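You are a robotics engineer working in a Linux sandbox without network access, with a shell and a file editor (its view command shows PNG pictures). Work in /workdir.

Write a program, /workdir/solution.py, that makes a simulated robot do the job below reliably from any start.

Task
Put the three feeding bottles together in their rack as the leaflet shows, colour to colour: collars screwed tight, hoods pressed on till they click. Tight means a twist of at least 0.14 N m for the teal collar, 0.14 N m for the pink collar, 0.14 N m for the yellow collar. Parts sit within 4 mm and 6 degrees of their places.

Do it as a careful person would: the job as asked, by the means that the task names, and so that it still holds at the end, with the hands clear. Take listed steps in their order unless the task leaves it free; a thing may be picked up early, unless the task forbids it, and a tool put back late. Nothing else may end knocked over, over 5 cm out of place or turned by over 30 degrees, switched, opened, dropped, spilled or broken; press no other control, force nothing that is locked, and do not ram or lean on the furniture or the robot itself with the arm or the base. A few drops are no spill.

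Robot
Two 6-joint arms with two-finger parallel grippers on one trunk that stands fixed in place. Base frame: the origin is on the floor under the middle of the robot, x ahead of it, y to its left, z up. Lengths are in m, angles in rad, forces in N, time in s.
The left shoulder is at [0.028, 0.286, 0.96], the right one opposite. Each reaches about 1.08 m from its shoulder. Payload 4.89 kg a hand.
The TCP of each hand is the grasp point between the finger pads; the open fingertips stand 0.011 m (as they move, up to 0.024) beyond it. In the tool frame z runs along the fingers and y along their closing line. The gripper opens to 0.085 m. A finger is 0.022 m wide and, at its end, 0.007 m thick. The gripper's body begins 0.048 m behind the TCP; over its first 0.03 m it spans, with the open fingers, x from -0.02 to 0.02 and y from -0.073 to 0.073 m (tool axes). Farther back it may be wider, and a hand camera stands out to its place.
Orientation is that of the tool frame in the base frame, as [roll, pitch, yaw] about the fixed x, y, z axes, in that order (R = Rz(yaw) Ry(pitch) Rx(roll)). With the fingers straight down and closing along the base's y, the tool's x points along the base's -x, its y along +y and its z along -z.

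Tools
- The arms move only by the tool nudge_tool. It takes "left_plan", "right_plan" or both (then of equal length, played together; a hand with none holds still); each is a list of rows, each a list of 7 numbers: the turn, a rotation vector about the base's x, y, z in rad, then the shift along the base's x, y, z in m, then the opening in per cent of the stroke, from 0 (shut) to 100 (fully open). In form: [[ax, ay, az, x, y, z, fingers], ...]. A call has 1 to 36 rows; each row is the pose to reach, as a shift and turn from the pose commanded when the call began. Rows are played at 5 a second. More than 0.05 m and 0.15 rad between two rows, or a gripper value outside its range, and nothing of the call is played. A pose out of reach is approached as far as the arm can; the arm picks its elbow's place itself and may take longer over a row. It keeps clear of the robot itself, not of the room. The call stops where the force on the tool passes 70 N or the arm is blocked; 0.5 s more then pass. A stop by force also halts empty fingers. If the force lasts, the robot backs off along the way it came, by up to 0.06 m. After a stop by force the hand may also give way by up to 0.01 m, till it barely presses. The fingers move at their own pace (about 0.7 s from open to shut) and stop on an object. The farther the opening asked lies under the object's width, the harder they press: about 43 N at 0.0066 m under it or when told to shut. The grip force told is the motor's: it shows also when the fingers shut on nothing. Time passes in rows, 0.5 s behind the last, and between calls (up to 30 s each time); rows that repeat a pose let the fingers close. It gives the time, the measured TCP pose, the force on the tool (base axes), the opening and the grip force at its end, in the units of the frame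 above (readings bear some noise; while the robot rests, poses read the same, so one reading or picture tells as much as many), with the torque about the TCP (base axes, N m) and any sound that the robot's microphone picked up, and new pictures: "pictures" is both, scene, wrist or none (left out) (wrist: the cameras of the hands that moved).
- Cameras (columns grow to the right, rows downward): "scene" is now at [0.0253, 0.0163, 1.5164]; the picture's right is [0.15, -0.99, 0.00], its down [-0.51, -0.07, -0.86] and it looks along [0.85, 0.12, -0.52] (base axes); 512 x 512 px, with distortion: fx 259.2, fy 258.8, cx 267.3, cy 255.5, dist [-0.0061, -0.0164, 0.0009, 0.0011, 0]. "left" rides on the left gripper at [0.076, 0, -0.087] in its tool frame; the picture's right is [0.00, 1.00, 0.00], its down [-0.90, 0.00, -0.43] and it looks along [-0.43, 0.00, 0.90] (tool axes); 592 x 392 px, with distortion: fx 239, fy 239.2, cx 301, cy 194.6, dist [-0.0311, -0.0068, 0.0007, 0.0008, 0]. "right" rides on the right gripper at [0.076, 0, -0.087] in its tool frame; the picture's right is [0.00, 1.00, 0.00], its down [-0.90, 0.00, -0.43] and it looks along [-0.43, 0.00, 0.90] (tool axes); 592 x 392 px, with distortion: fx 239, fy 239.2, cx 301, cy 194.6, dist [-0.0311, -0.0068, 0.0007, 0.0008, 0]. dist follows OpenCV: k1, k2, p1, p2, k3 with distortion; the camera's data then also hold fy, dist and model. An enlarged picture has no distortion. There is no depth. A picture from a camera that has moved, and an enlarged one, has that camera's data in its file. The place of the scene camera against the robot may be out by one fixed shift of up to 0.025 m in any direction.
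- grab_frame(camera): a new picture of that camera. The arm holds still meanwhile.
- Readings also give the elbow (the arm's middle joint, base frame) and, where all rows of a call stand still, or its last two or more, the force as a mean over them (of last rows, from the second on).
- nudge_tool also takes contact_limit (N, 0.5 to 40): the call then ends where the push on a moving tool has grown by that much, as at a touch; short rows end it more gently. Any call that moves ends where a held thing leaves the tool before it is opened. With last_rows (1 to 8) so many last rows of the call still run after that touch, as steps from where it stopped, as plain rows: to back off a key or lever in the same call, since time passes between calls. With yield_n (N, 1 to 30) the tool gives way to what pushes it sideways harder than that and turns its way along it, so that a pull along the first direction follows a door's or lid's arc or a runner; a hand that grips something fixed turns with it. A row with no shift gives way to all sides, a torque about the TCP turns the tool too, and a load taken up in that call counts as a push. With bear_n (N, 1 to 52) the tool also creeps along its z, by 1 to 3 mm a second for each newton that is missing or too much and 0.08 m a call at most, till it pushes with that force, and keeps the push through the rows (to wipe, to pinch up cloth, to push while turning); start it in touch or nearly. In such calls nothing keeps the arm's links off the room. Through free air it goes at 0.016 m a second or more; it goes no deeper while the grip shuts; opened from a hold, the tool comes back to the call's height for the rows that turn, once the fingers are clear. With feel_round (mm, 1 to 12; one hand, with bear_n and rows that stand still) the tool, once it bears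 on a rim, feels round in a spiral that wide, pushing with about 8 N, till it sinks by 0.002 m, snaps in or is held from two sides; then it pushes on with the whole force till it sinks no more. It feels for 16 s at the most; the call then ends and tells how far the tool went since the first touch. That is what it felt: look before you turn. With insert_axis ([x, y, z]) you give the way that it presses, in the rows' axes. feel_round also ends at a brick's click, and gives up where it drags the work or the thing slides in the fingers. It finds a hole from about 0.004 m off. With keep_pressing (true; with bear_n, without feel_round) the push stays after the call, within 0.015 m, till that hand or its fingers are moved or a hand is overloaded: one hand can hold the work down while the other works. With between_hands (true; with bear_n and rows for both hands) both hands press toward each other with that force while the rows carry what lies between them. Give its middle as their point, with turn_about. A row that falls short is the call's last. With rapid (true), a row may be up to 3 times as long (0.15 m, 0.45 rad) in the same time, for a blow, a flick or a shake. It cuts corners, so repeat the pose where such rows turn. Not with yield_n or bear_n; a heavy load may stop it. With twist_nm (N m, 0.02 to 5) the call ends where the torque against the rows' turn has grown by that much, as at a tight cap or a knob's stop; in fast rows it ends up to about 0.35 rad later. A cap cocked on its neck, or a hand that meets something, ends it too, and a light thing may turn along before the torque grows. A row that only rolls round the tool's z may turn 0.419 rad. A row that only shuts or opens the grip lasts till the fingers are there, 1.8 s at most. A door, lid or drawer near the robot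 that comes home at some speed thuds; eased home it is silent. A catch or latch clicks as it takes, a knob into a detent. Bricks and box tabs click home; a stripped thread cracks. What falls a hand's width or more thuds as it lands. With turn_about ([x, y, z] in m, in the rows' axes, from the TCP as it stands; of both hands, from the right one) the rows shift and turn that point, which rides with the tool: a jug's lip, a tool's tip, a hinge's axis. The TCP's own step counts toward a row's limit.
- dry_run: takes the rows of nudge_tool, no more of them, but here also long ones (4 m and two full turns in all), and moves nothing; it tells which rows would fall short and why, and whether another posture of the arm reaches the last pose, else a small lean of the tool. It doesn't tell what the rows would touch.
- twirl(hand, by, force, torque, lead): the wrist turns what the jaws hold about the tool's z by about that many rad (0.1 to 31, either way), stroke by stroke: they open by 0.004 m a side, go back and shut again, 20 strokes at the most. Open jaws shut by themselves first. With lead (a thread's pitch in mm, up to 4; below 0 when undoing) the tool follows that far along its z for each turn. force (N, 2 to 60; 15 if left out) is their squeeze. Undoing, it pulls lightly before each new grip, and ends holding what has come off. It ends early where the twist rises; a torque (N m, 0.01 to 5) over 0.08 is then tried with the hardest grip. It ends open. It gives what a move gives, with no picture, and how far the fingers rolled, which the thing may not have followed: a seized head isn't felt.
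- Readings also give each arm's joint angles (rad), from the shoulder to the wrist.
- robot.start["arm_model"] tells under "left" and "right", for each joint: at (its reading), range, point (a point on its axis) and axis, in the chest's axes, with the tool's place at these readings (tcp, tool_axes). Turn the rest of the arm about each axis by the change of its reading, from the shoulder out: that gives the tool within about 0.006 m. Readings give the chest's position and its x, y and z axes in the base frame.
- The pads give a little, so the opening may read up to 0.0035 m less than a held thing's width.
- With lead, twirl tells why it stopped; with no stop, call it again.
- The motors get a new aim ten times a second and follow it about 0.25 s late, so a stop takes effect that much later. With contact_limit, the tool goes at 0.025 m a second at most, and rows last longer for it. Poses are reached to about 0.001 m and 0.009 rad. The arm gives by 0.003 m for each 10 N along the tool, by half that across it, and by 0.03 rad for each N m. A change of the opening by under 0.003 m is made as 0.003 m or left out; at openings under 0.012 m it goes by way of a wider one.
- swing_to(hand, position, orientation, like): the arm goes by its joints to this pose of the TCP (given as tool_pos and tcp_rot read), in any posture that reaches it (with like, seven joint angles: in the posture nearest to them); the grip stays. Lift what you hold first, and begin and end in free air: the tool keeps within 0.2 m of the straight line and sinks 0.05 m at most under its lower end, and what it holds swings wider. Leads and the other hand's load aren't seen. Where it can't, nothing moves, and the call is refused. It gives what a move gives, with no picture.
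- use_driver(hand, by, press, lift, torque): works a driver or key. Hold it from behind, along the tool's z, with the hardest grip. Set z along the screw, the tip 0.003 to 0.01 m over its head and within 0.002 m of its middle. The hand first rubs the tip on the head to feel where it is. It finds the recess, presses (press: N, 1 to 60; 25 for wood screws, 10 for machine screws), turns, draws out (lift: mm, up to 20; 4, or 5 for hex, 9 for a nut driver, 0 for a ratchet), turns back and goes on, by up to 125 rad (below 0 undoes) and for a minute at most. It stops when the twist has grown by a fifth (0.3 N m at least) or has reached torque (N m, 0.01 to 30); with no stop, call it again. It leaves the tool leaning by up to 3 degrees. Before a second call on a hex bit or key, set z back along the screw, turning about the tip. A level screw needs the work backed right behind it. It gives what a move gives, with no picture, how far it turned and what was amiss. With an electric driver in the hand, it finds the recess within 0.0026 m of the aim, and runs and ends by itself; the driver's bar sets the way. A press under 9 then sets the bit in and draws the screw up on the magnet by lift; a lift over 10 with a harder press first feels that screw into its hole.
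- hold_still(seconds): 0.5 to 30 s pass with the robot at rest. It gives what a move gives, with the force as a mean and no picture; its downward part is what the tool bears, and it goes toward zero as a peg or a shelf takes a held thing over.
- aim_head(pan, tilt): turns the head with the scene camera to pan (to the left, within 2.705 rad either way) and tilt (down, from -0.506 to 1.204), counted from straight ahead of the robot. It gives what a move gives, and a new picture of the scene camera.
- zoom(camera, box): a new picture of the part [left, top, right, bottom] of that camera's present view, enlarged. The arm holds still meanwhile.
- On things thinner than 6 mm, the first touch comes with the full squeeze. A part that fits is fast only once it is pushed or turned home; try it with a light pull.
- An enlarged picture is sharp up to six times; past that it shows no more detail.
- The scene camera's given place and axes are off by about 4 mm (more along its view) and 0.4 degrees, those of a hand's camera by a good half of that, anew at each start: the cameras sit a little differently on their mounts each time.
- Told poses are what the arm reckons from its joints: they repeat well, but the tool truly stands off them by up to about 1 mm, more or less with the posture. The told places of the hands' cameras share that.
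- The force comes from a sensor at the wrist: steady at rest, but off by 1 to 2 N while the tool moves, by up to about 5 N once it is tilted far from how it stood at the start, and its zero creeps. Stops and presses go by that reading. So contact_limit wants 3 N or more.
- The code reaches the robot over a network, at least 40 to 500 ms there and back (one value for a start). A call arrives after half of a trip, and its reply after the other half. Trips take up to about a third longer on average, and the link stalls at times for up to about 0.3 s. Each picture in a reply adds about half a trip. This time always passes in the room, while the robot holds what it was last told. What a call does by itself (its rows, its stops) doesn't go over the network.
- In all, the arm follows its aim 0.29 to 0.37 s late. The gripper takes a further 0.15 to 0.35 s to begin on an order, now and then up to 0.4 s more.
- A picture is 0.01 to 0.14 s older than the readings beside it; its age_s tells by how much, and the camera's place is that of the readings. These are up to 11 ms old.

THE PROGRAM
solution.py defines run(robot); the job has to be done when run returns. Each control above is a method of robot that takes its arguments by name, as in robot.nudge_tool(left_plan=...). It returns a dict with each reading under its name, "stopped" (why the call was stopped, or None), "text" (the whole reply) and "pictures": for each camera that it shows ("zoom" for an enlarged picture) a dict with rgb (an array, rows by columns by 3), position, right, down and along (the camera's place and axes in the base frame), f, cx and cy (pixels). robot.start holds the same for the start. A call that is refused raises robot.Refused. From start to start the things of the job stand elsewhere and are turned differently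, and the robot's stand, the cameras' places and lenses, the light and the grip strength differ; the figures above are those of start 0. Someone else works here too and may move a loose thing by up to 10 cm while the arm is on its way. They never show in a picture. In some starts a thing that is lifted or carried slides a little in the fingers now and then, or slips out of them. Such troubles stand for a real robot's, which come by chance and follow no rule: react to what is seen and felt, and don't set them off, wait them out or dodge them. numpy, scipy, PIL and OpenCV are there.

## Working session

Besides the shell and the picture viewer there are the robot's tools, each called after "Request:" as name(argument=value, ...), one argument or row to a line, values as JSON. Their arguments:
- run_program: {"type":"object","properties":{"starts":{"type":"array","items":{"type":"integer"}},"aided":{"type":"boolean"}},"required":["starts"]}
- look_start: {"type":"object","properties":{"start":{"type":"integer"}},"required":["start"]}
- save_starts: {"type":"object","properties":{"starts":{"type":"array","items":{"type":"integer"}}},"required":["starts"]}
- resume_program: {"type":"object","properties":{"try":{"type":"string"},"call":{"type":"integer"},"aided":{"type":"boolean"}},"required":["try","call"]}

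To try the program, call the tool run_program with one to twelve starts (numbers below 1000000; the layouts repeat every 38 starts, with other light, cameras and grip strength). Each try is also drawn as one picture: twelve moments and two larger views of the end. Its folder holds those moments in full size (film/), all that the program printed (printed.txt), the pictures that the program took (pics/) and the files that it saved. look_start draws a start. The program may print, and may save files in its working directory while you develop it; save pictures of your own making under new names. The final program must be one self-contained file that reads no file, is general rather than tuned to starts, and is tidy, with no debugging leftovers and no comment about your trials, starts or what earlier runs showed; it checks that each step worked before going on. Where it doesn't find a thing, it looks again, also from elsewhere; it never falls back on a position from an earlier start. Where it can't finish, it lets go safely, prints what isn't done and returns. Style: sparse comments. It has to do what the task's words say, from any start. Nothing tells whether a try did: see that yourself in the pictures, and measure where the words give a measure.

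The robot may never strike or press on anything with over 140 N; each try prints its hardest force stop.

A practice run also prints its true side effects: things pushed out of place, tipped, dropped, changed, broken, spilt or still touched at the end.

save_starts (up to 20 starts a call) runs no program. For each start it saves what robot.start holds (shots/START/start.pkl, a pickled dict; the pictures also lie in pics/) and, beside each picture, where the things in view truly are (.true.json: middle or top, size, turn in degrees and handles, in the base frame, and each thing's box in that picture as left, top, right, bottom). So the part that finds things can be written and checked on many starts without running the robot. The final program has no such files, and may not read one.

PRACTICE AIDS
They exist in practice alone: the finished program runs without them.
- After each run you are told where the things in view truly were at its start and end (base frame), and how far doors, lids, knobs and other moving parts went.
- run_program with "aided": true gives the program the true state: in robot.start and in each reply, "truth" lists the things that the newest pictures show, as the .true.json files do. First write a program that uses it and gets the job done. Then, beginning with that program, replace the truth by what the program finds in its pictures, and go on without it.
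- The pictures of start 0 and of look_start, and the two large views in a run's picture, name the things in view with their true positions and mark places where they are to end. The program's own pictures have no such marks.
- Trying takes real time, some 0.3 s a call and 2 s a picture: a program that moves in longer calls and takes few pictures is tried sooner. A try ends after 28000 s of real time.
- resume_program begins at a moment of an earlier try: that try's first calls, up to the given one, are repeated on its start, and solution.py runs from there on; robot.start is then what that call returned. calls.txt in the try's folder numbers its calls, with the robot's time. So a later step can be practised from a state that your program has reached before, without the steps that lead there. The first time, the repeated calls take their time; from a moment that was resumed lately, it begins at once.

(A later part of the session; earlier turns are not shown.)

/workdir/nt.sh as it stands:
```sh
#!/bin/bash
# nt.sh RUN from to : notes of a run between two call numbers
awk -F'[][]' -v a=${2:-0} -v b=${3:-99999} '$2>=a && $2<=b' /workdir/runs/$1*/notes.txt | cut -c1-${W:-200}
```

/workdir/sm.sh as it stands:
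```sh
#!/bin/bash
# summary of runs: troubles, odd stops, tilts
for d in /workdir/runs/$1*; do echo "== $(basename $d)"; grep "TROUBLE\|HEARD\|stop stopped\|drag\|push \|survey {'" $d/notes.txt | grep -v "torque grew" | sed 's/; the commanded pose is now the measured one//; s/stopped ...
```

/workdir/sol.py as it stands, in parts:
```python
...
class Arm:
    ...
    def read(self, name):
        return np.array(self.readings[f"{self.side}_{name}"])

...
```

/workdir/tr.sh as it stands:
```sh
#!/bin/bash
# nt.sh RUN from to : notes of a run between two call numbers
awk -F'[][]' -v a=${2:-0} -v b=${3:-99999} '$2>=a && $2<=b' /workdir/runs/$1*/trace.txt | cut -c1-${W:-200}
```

Request:
run_program(
  starts=[2,7,8,9],
  aided=true,
)

```text
start 2: the program ran to its end; ended at 1257 s after 683 calls; force stops 0; side effects: none; picture: runs/023_start2/film.png
truly, at the start (base frame, m): bottle rack middle [0.874, 0.065, 0.754], turned 165.0 degrees; teal feeding bottle middle [0.898, 0.412, 0.791], turned 12.0 degrees; air vent middle [0.808, 0.507, 0.76], turned -125.0 degrees; bottle teat middle [0.81, -0.12, 0.764], turned -90.0 degrees; pink feeding bottle middle [0.93, 0.32, 0.791], turned -165.0 degrees; air vent middle [0.821, 0.413, 0.76], turned -117.0 degrees; bottle teat middle [0.81, -0.205, 0.764], turned -90.0 degrees; yellow feeding bottle middle [0.948, 0.502, 0.791], turned -35.0 degrees; air vent middle [0.835, 0.32, 0.76], turned -90.0 degrees; bottle teat middle [0.81, -0.29, 0.764], turned -90.0 degrees; teal collar middle [0.89, -0.29, 0.755], turned -90.0 degrees; bottle hood middle [0.97, -0.12, 0.767], turned -90.0 degrees; pink collar middle [0.89, -0.12, 0.755], turned -90.0 degrees; bottle hood middle [0.97, -0.205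, 0.767], turned -90.0 degrees; yellow collar middle [0.89, -0.205, 0.755], turned -90.0 degrees; bottle hood middle [0.97, -0.29, 0.767], turned -90.0 degrees
truly, at the end (base frame, m): bottle rack middle [0.868, 0.064, 0.754], turned 165.0 degrees; teal feeding bottle middle [0.95, 0.042, 0.793], turned -105.0 degrees; bottle teat middle [0.951, 0.042, 0.863], turned -169.0 degrees; pink feeding bottle middle [0.869, 0.064, 0.793], turned 76.0 degrees; bottle teat middle [0.868, 0.063, 0.863], turned -170.0 degrees; yellow feeding bottle middle [0.786, 0.086, 0.793], turned -92.0 degrees; air vent middle [0.786, 0.086, 0.837], turned -137.0 degrees; bottle teat middle [0.787, 0.086, 0.863], turned -93.0 degrees; teal collar middle [0.95, 0.042, 0.841], turned -15.0 degrees; bottle hood middle [0.95, 0.042, 0.868], turned -100.0 degrees; pink collar middle [0.869, 0.064, 0.841], turned -20.0 degrees; bottle hood middle [0.869, 0.064, 0.868], turned -66.0 degrees; yellow collar middle [0.786, 0.086, 0.841], turned 88.0 degrees; bottle hood middle [0.786, 0.086, 0.868], turned -60.0 degrees
pink collar: the fingers missed the collar's ledge
DONE
END calls 683 clock 1256.7

start 7: the program ran to its end; ended at 915 s after 498 calls; force stops 0; side effects: none; picture: runs/023_start7/film.png
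truly, at the start (base frame, m): bottle rack middle [0.837, 0.225, 0.754], turned 3.0 degrees; teal feeding bottle middle [0.928, 0.501, 0.791], turned 79.0 degrees; air vent middle [0.825, 0.567, 0.76], turned 107.0 degrees; bottle teat middle [0.789, -0.007, 0.764], turned -94.0 degrees; pink feeding bottle middle [0.922, 0.413, 0.791], turned -81.0 degrees; air vent middle [0.831, 0.46, 0.76], turned -151.0 degrees; bottle teat middle [0.789, -0.074, 0.764], turned 2.0 degrees; yellow feeding bottle middle [0.894, 0.581, 0.791], turned -81.0 degrees; air vent middle [0.803, 0.393, 0.76], turned -81.0 degrees; bottle teat middle [0.775, -0.176, 0.764], turned -94.0 degrees; teal collar middle [0.855, -0.183, 0.755], turned -94.0 degrees; bottle hood middle [0.948, -0.019, 0.767], turned -94.0 degrees; pink collar middle [0.868, -0.013, 0.755], turned -94.0 degrees; bottle hood middle [0.941, -0.104, 0.767], turned -94.0 degrees; yellow collar middle [0.862, -0.098, 0.755], turned -94.0 degrees; bottle hood middle [0.935, -0.189, 0.767], turned -94.0 degrees
truly, at the end (base frame, m): bottle rack middle [0.838, 0.225, 0.754], turned 3.0 degrees; teal feeding bottle middle [0.754, 0.221, 0.793], turned 0.0 degrees; bottle teat middle [0.754, 0.222, 0.863], turned -152.0 degrees; pink feeding bottle middle [0.838, 0.225, 0.793], turned 176.0 degrees; bottle teat middle [0.839, 0.225, 0.863], turned -66.0 degrees; yellow feeding bottle middle [0.923, 0.23, 0.793], turned 168.0 degrees; bottle teat middle [0.923, 0.23, 0.863], turned -156.0 degrees; teal collar middle [0.754, 0.221, 0.841], turned 18.0 degrees; bottle hood middle [0.948, -0.019, 0.767], turned -94.0 degrees; pink collar middle [0.838, 0.225, 0.841], turned 40.0 degrees; bottle hood middle [0.942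, -0.104, 0.767], turned -94.0 degrees; yellow collar middle [0.923, 0.23, 0.841], turned 18.0 degrees; bottle hood middle [0.935, -0.189, 0.767], turned -94.0 degrees; bottle leaflet middle [1.158, 0.316, 0.873], turned -77.0 degrees; bottle tray middle [0.843, 0.486, 0.745], turned -81.0 degrees; collar tray middle [0.862, -0.098, 0.745], turned -94.0 degrees
yellow collar: the fingers missed the collar's ledge
yellow collar: the fingers missed the collar's ledge
yellow collar: the fingers missed the collar's ledge
yellow collar: the fingers missed the collar's ledge
yellow collar: the fingers missed the collar's ledge
END calls 498 clock 915.2

start 8: the program ran to its end; ended at 707 s after 571 calls; force stops 0; side effects: fb teat1 on the floor; picture: runs/023_start8/film.png
truly, at the start (base frame, m): bottle rack middle [0.832, 0.306, 0.754], turned -138.0 degrees; teal feeding bottle middle [0.862, 0.615, 0.791], turned 12.0 degrees; air vent middle [0.737, 0.691, 0.76], turned 159.0 degrees; bottle teat middle [0.76, 0.08, 0.764], turned -90.0 degrees; pink feeding bottle middle [0.876, 0.514, 0.791], turned 142.0 degrees; air vent middle [0.756, 0.607, 0.76], turned -74.0 degrees; bottle teat middle [0.76, -0.005, 0.764], turned -90.0 degrees; air vent middle [0.785, 0.52, 0.76], turned -90.0 degrees; bottle teat middle [0.76, -0.09, 0.764], turned -90.0 degrees; teal collar middle [0.84, -0.09, 0.755], turned -90.0 degrees; bottle hood middle [0.92, 0.08, 0.767], turned -90.0 degrees; pink collar middle [0.84, 0.08, 0.755], turned -90.0 degrees; bottle hood middle [0.92, -0.005, 0.767], turned -90.0 degrees; yellow collar middle [0.84, -0.005, 0.755], turned -90.0 degrees; bottle hood middle [0.92, -0.09, 0.767], turned -90.0 degrees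; collar tray middle [0.84, -0.005, 0.745], turned -90.0 degrees
truly, at the end (base frame, m): bottle rack middle [0.832, 0.306, 0.754], turned -138.0 degrees; teal feeding bottle middle [0.893, 0.363, 0.793], turned -9.0 degrees; air vent middle [0.831, 0.306, 0.837], turned 130.0 degrees; bottle teat middle [0.892, 0.362, 0.863], turned -68.0 degrees; pink feeding bottle middle [0.831, 0.306, 0.793], turned 142.0 degrees; bottle teat middle [0.442, 0.128, 0.012], turned 114.0 degrees; yellow feeding bottle middle [0.77, 0.249, 0.793], turned -104.0 degrees; air vent middle [0.769, 0.249, 0.837], turned -112.0 degrees; bottle teat middle [0.83, 0.305, 0.863], turned -61.0 degrees; teal collar middle [0.84, -0.09, 0.755], turned -90.0 degrees; bottle hood middle [0.92, 0.08, 0.767], turned -90.0 degrees; pink collar middle [0.84, 0.08, 0.755], turned -90.0 degrees; bottle hood middle [0.92, -0.005, 0.767], turned -90.0 degrees; yellow collar middle [0.84, -0.005, 0.755], turned -90.0 degrees; bottle hood middle [0.92, -0.09, 0.767], turned -90.0 degrees; bottle leaflet middle [1.115, 0.421, 0.873], turned -85.0 degrees
pink teat: the left arm was stopped: stopped in row 6 (left hand): the held thing left the tool; the commanded pose is now the measured one
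yellow teat: no teat is in sight
yellow teat: no teat is in sight
yellow teat: no teat is in sight
yellow teat: no teat is in sight
yellow teat: no teat is in sight
END calls 571 clock 702.6

start 9: the program ran to its end; ended at 847 s after 501 calls; force stops 0; side effects: none; picture: runs/023_start9/film.png
truly, at the start (base frame, m): bottle rack middle [0.734, 0.382, 0.754], turned -14.0 degrees; teal feeding bottle middle [0.872, 0.623, 0.791], turned -177.0 degrees; air vent middle [0.776, 0.615, 0.76], turned 78.0 degrees; bottle teat middle [0.724, 0.199, 0.76], turned 97.0 degrees; pink feeding bottle middle [0.855, 0.52, 0.791], turned -90.0 degrees; air vent middle [0.708, 0.602, 0.76], turned -109.0 degrees; bottle teat middle [0.721, 0.06, 0.764], turned 55.0 degrees; yellow feeding bottle middle [0.837, 0.705, 0.791], turned 80.0 degrees; air vent middle [0.735, 0.52, 0.76], turned -90.0 degrees; bottle teat middle [0.723, -0.095, 0.764], turned -89.0 degrees; teal collar middle [0.803, -0.094, 0.755], turned -89.0 degrees; bottle hood middle [0.88, 0.077, 0.767], turned -89.0 degrees; pink collar middle [0.8, 0.076, 0.755], turned -89.0 degrees; bottle hood middle [0.881, -0.008, 0.767], turned -89.0 degrees; yellow collar middle [0.801, -0.009, 0.755], turned -89.0 degrees; bottle hood middle [0.883, -0.093, 0.767], turned -89.0 degrees
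truly, at the end (base frame, m): bottle rack middle [0.734, 0.382, 0.754], turned -14.0 degrees; teal feeding bottle middle [0.653, 0.403, 0.793], turned 96.0 degrees; air vent middle [0.818, 0.361, 0.837], turned -27.0 degrees; bottle teat middle [0.653, 0.404, 0.863], turned 2.0 degrees; pink feeding bottle middle [0.735, 0.382, 0.793], turned -22.0 degrees; air vent middle [0.653, 0.404, 0.837], turned 135.0 degrees; bottle teat middle [0.735, 0.382, 0.863], turned 145.0 degrees; yellow feeding bottle middle [0.818, 0.361, 0.793], turned -30.0 degrees; air vent middle [0.735, 0.382, 0.837], turned -22.0 degrees; bottle teat middle [0.818, 0.361, 0.863], turned -139.0 degrees; teal collar middle [0.653, 0.403, 0.841], turned 36.0 degrees; bottle hood middle [0.653, 0.403, 0.868], turned -53.0 degrees; pink collar middle [0.735, 0.382, 0.841], turned -138.0 degrees; bottle hood middle [0.735, 0.382, 0.868], turned -66.0 degrees; yellow collar middle [0.818, 0.361, 0.841], turned 31.0 degrees; bottle hood middle [0.818, 0.361, 0.868], turned -60.0 degrees
DONE
END calls 501 clock 847.2
```

```bash
cd /workdir && ./sm.sh 023
```

```text
== 023_start2
[49] drag 0.08999999999999998 L p=685.6 111.0 778.2 F=2.4 -0.6 0.1 Tz=0.03 w=0.0 g=32
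[242] stop (right hand): the held thing left the tool R p=810.7 -290.0 771.5 F=0.1 0.0 -0.4 Tz=0.01 w=37.9 g=0
[428] stop (left hand): the held thing left the tool L p=784.1 85.4 875.8 F=0.5 -0.9 1.0 Tz=0.02 w=37.7 g=4
[430] TROUBLE pink collar the fingers missed the collar's ledge
[679] push L p=724.2 100.7 774.8 F=-4.0 -0.1 1.0 Tz=0.16 w=30.0 g=0
== 023_start7
[409] TROUBLE yellow collar the fingers missed the collar's ledge
[432] TROUBLE yellow collar the fingers missed the collar's ledge
[454] TROUBLE yellow collar the fingers missed the collar's ledge
[476] TROUBLE yellow collar the fingers missed the collar's ledge
[498] TROUBLE yellow collar the fingers missed the collar's ledge
== 023_start8
[180] stop (left hand): the held thing left the tool L p=760.2 80.3 771.6 F=0.0 0.3 0.4 Tz=0.00 w=30.8 g=6
[203] stop (left hand): the held thing left the tool L p=760.3 -4.9 801.5 F=0.1 0.1 -0.2 Tz=0.01 w=28.1 g=4
[203] TROUBLE pink teat the left arm was stopped: (left hand): the held thing left the tool
[221] HEARD thud, thud, thud, thud
[274] survey {'teat': 1} 3 True
[295] TROUBLE yellow teat no teat is in sight
[364] survey {'teat': 1} 3 True
[364] TROUBLE yellow teat no teat is in sight
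[433] survey {'teat': 1} 3 True
[433] TROUBLE yellow teat no teat is in sight
== 023_start9
```

```bash
cd /workdir && ./tr.sh 023_start2 421 430 | cut -c1-150; ./nt.sh 023_start7 380 432 | grep "stroke\|collar" | cut -c1-150;  ./tr.sh 023_start7 400 409 | cut -c1-150; ./tr.sh 023_start7 428 432 | cut -c1-150; grep -h stroke runs/023_start9/notes.txt | cut -c1-110
```

```text
[421] nudge l 9 d= -1.1 0.2 1.6 r=2.20 o=62.0 | p= 781.5 86.4 862.6 y=-2.05 F= 0.6 -1.0 -0.2 T=0.02 w=62.4 g=0  
[422] nudge l 3 d= 1.6 -0.4 7.8 r=0.01 o=62.0 | p= 783.1 86.4 870.5 y=-2.04 F= -0.1 -0.6 -0.8 T=0.01 w=62.4 g=0  
[423] nudge l 2 d= 0.0 0.0 0.0 r=0.00 o=40.0 | p= 783.2 86.4 870.7 y=-2.04 F= 0.2 -0.2 -0.2 T=-0.01 w=47.5 g=41  
[424] nudge l 16 d= 0.0 0.0 0.0 r=-2.20 o=40.0 bear=15 twis=0.3 | p= 784.5 86.4 870.3 y=2.05 F= 1.0 0.5 13.8 T=0.21 w=47.5 g=40  
[425] nudge l 2 d= 0.0 0.0 0.0 r=0.00 o=62.0 | p= 784.3 86.4 869.5 y=2.05 F= 0.6 -0.8 -0.3 T=-0.01 w=62.4 g=0  
[426] nudge l 9 d= -1.2 -0.4 1.5 r=2.19 o=62.0 | p= 782.2 85.9 864.1 y=-2.04 F= 0.8 -0.9 -0.1 T=0.02 w=62.4 g=0  
[427] nudge l 3 d= 0.9 0.1 6.9 r=0.00 o=62.0 | p= 782.5 85.8 870.9 y=-2.04 F= -0.1 -0.8 -0.1 T=0.01 w=62.4 g=0  
[428] nudge l 2 d= 0.0 0.0 0.0 r=0.00 o=40.0 | p= 784.1 85.4 875.8 y=-2.05 F= 0.5 -0.9 1.0 T=0.02 w=37.7 g=4 (left hand): the held thing left the tool
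[429] nudge l 2 d= 0.0 0.0 0.0 r=0.00 o=40.0 | p= 784.1 85.3 875.9 y=-2.05 F= -0.1 -0.8 -0.7 T=0.02 w=40.1 g=0  
[430] nudge l 2 d= 0.0 0.0 0.0 r=0.00 o=62.0 | p= 784.1 85.3 875.9 y=-2.05 F= -0.2 -1.0 -0.4 T=0.04 w=61.9 g=0  
[384] stroke 15 twist 0.03 gone 2.20 z0 872.3 L p=923.7 229.5 870.8 F=-0.9 0.1 15.7 Tz=0.02 w=47.6 g=40
[389] stroke 15 twist 0.03 gone 2.19 z0 872.3 L p=922.8 229.7 870.9 F=1.1 0.7 14.8 Tz=0.02 w=48.3 g=40
[394] stroke 15 twist 0.04 gone 2.20 z0 872.4 L p=923.1 229.8 870.9 F=0.1 -0.5 14.5 Tz=0.02 w=48.8 g=40
[399] stroke 15 twist 0.04 gone 2.20 z0 871.8 L p=923.3 229.8 870.3 F=0.3 -0.9 14.2 Tz=0.02 w=48.3 g=40
[404] stroke 15 twist 0.14 gone 2.19 z0 871.1 L p=922.7 230.2 870.5 F=0.4 0.8 15.1 Tz=0.13 w=47.6 g=40
[409] TROUBLE yellow collar the fingers missed the collar's ledge
[426] inspect L collar ok [922.6 229.9 832.2] s0.89 v1.00 lean0 y1.00 err -0.4 -0.1 2.2 t0
[432] TROUBLE yellow collar the fingers missed the collar's ledge
[400] nudge l 2 d= 0.0 0.0 0.0 r=0.00 o=62.0 | p= 923.1 230.0 869.7 y=2.04 F= 0.0 -0.5 -0.5 T=-0.02 w=62.1 g=0  
[401] nudge l 9 d= -0.5 -0.0 1.3 r=2.20 o=62.0 | p= 922.3 229.9 863.0 y=-2.04 F= 0.1 -0.2 0.1 T=-0.01 w=62.1 g=0  
[402] nudge l 4 d= 0.3 0.1 8.0 r=-0.00 o=62.0 | p= 922.3 229.7 870.9 y=-2.05 F= -0.1 -0.2 -0.2 T=-0.01 w=62.1 g=0  
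[403] nudge l 2 d= 0.0 0.0 0.0 r=0.00 o=40.0 | p= 922.4 229.6 871.1 y=-2.05 F= 0.0 -0.1 2.0 T=-0.01 w=47.6 g=40  
[404] nudge l 16 d= 0.0 0.0 0.0 r=-2.20 o=40.0 bear=15 twis=0.3 | p= 922.7 230.2 870.5 y=2.05 F= 0.4 0.8 15.1 T=0.13 w=47.6 g=40  
[405] nudge l 2 d= 0.0 0.0 0.0 r=0.00 o=62.0 | p= 922.6 230.2 870.7 y=2.04 F= 0.5 0.1 -0.2 T=-0.02 w=62.3 g=0  
[406] nudge l 9 d= 0.0 -0.2 0.5 r=2.20 o=62.0 | p= 922.6 230.0 862.5 y=-2.04 F= -0.4 0.1 0.2 T=0.00 w=62.3 g=0  
[407] nudge l 4 d= 0.0 -0.0 8.7 r=0.00 o=62.0 | p= 922.7 229.7 871.1 y=-2.05 F= 0.3 -0.3 -0.4 T=-0.02 w=62.3 g=0  
[408] nudge l 2 d= 0.0 0.0 0.0 r=0.00 o=40.0 | p= 922.7 230.1 874.3 y=-2.05 F= -0.5 0.4 4.9 T=-0.02 w=40.7 g=1  
[409] nudge l 2 d= 0.0 0.0 0.0 r=0.00 o=62.0 | p= 922.6 230.1 874.5 y=-2.05 F= 0.8 0.1 -0.3 T=-0.01 w=62.3 g=0  
[428] nudge l 2 d= -0.5 1.0 -25.5 r=-0.00 o=62.0 | p= 921.3 230.7 893.9 y=-2.04 F= -0.2 0.1 0.5 T=-0.02 w=62.3 g=0  
[429] nudge l 1 d= 1.3 -0.8 0.1 r=-0.00 o=62.0 | p= 923.6 229.4 894.7 y=-2.04 F= -0.2 0.0 0.1 T=-0.02 w=62.3 g=0  
[430] nudge l 7 d= -1.0 0.5 -23.7 r=-0.00 o=62.0 | p= 922.3 229.9 870.5 y=-2.05 F= -0.1 0.7 0.3 T=-0.02 w=62.3 g=0  
[431] nudge l 2 d= 0.0 0.0 0.0 r=0.00 o=40.0 | p= 923.5 229.3 874.5 y=-2.05 F= 1.1 -0.5 5.3 T=-0.03 w=38.4 g=1  
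[432] nudge l 2 d= 0.0 0.0 0.0 r=0.00 o=62.0 | p= 923.5 229.2 874.7 y=-2.05 F= -0.1 0.4 -0.4 T=-0.01 w=62.3 g=0  
[256] stroke 15 twist 0.02 gone 2.19 z0 871.9 L p=651.7 402.0 870.4 F=-2.0 -2.0 13.4 Tz=0.03 w=47.2 g=23
[261] stroke 15 twist 0.05 gone 2.19 z0 871.8 L p=652.0 402.1 870.1 F=-1.8 0.3 14.6 Tz=0.03 w=48.0 g=29
[266] stroke 15 twist 0.03 gone 2.20 z0 871.4 L p=652.3 402.8 869.8 F=-1.0 0.1 14.5 Tz=0.02 w=48.8 g=32
[271] stroke 15 twist 0.05 gone 2.20 z0 870.9 L p=652.3 403.1 869.2 F=-0.1 0.9 15.0 Tz=0.02 w=48.8 g=32
[276] stroke 15 twist 0.30 gone 0.85 z0 869.8 L p=651.6 402.4 868.5 F=-0.2 -1.2 0.7 Tz=-0.04 w=48.0 g=29
[280] stroke 15 twist 0.30 gone 0.52 z0 868.8 L p=652.4 403.0 868.6 F=1.2 -0.9 0.3 Tz=-0.02 w=48.8 g=33
[284] stroke 15 twist 0.30 gone 1.07 z0 868.8 L p=651.3 402.2 867.9 F=-0.2 -1.1 0.5 Tz=-0.04 w=48.4 g=32
[288] stroke 30 twist 0.30 gone 0.01 z0 868.1 L p=653.1 402.8 867.4 F=-2.6 -0.9 4.5 Tz=-0.03 w=47.6 g=29
[317] stroke 15 twist 0.03 gone 2.20 z0 872.0 L p=734.1 381.7 870.4 F=-1.5 1.5 14.2 Tz=0.03 w=48.0 g=30
[322] stroke 15 twist 0.04 gone 2.19 z0 871.1 L p=734.3 382.0 869.4 F=-1.6 0.9 13.0 Tz=0.02 w=47.2 g=25
[327] stroke 15 twist 0.04 gone 2.20 z0 870.6 L p=733.9 382.4 868.5 F=0.1 -0.2 16.2 Tz=0.03 w=48.4 g=28
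[332] stroke 15 twist 0.04 gone 2.20 z0 869.9 L p=734.4 382.5 868.3 F=0.5 0.7 13.7 Tz=0.02 w=48.8 g=33
[337] stroke 15 twist 0.22 gone 2.19 z0 869.1 L p=734.7 382.6 868.3 F=-0.9 0.9 15.9 Tz=0.21 w=48.8 g=33
[342] stroke 15 twist 0.30 gone 0.50 z0 869.1 L p=734.3 381.8 868.6 F=0.8 -1.0 1.3 Tz=-0.05 w=48.0 g=29
[346] stroke 15 twist 0.30 gone 0.64 z0 869.4 L p=734.4 382.5 869.3 F=0.0 -1.2 1.5 Tz=-0.04 w=48.0 g=29
[350] stroke 15 twist 0.18 gone 2.19 z0 870.0 L p=734.5 382.7 868.2 F=0.2 -0.8 13.6 Tz=0.16 w=47.2 g=26
[355] stroke 30 twist 0.30 gone 0.02 z0 869.2 L p=735.0 382.2 867.0 F=-1.2 -0.9 3.0 Tz=-0.02 w=48.4 g=29
[385] stroke 15 twist -0.01 gone 2.20 z0 871.9 L p=816.3 361.4 870.3 F=-1.0 0.9 14.9 Tz=0.02 w=48.4 g=29
[390] stroke 15 twist 0.05 gone 2.20 z0 871.6 L p=816.7 361.6 869.4 F=-0.8 0.4 15.9 Tz=0.02 w=47.2 g=25
[395] stroke 15 twist 0.04 gone 2.19 z0 870.3 L p=817.2 361.3 868.1 F=-0.4 0.6 14.5 Tz=0.02 w=48.0 g=29
[400] stroke 15 twist 0.04 gone 2.20 z0 869.3 L p=817.2 361.2 867.1 F=0.3 -0.2 13.4 Tz=0.02 w=48.4 g=28
[405] stroke 15 twist 0.30 gone 2.14 z0 868.4 L p=816.7 361.4 867.0 F=-0.5 0.2 0.8 Tz=-0.03 w=48.8 g=36
[409] stroke 30 twist 0.30 gone 0.03 z0 868.4 L p=817.2 360.8 866.9 F=-1.3 0.2 2.8 Tz=-0.08 w=47.6 g=28
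```

```bash
cd /workdir && python3 - <<'EOF'
import glob,re,numpy as np,collections
S=collections.defaultdict(list)
for f in sorted(glob.glob('runs/02[23]*/notes.txt')):
    L=open(f).read().split('\n'); last=''
    for i,l in enumerate(L):
        if 'moved' in l:
            v=np.array(re.findall(r'-?\d+\.\d*',l.split('moved')[1]),float); h=L[i-1]
            k=h.split()[3]; s=float(re.search(r' s(\d\.\d+)',h)[1]); S['held '+k].append(s)
            e=re.search(r'err (\S+) (\S+) (\S+)',h); e=np.array(e.groups(),float) if e else np.ones(3)*99
            if np.abs(v).max()>2 or np.abs(e).max()>2.2: print(f[5:16],h[:110],v)
        elif ' inspect ' in l and 'FALSE' not in l and int(l[1:l.index(']')])>55:
            S[('NO ' if ' NO ' in l else 'insp ')+l.split()[3]].append(float(re.search(r' s(\d\.\d+)',l)[1]))
for k,v in sorted(S.items()): print(k,len(v),np.percentile(v,[0,5,25,50]).round(2))
EOF
```

```text
022_start4/ [80] held L bottle ok [903.1 230.7 863.1] s0.34 v0.84 lean0  err 0.0 -0.7 12.6 t1 [ 0.3 -0.  -1.3]
022_start4/ [83] held L bottle ok [863.2 239.  776.2] s0.31 v0.83 lean0  err -0.5 -0.1 12.7 t0 [ 0.4 -0.2 -0.1]
022_start6/ [81] held L bottle ok [862.7 207.2 861.4] s0.59 v0.80 lean0  err 2.6 0.5 -0.1 t0 [0.2 0.8 0.2]
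022_start6/ [84] held L bottle ok [822.5 217.9 776.2] s0.68 v0.80 lean0  err 2.5 0.8 -0.3 t0 [ 0.3 -0.1 -0.1]
022_start6/ [104] held L bottle ok [741.9 187.5 775.8] s0.22 v0.80 lean1  err 1.4 1.2 5.3 t0 [ 1.9 -0.3 -0.2]
022_start6/ [162] held L vent ok [786.3 172.5 885. ] s0.93 v0.63 lean0  err 2.3 0.4 -0.5 t0 [-0.3  0.8  0.8]
022_start6/ [182] held L teat ok [935.1 242.5 952.6] s0.89 v0.67 lean5  err 2.5 0.8 -0.5 t6 [-0.4  0.7  0.9]
022_start6/ [227] held L teat ok [866.5 204.2 948. ] s0.80 v0.66 lean1  err 2.7 0.2 -1.0 t0 [-0.7  0.7  1.1]
022_start6/ [250] held L teat ok [741.6 185.7 861.6] s0.72 v0.67 lean0  err 2.6 0.7 -0.4 t2 [ 0.4  0.2 -0.2]
023_start2/ [206] held R teat ok [ 810.8 -204.9  900.4] s0.76 v0.66 lean1  err 2.3 0.2 -0.6 t0 [-0.3 -0.1  0.5]
023_start7/ [225] held L teat ok [922.2 230.1 861.5] s0.79 v0.66 lean0  err 2.3 -0.9 -0.5 t1 [0.  0.  0.1]
023_start7/ [369] held L collar ok [939.2 226.8 984.6] s0.68 v0.78 lean7  err -0.6 -0.6 1.5 t6 [ 3.  -0.1 -2.5]
023_start8/ [85] held L bottle ok [830.7 306.1 776.8] s0.46 v0.79 lean1  err -0.9 0.1 4.3 t0 [ 1.2 -0.3 -1.2]
023_start8/ [104] held L bottle ok [806.2 238.7 862.9] s0.35 v0.80 lean1  err -1.0 0.1 5.4 t0 [ 0.8  0.2 -0.4]
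023_start8/ [107] held L bottle ok [768.5 248.8 776.4] s0.44 v0.79 lean0  err -0.7 -0.2 4.9 t0 [ 0.1  0.1 -0. ]
023_start9/ [184] held L teat ok [650.3 402.4 861.6] s0.87 v0.66 lean0  err 2.5 -0.6 -0.4 t1 [0.1 0.1 0.1]
023_start9/ [222] held L teat ok [860.7 357.2 948.1] s0.80 v0.67 lean2  err 2.3 0.2 0.1 t0 [-0.2 -0.2  0.6]
held bottle 48 [0.22 0.34 0.62 0.67]
held collar 38 [0.65 0.68 0.7  0.71]
held hood 18 [0.51 0.53 0.56 0.6 ]
held teat 54 [0.68 0.7  0.76 0.82]
held vent 48 [0.82 0.86 0.88 0.9 ]
insp bottle 105 [0.6  0.69 0.75 0.79]
insp collar 164 [0.67 0.75 0.79 0.87]
insp hood 117 [0.48 0.64 0.68 0.73]
insp teat 127 [0.7  0.8  0.88 0.93]
insp vent 123 [0.66 0.88 0.92 0.94]
```

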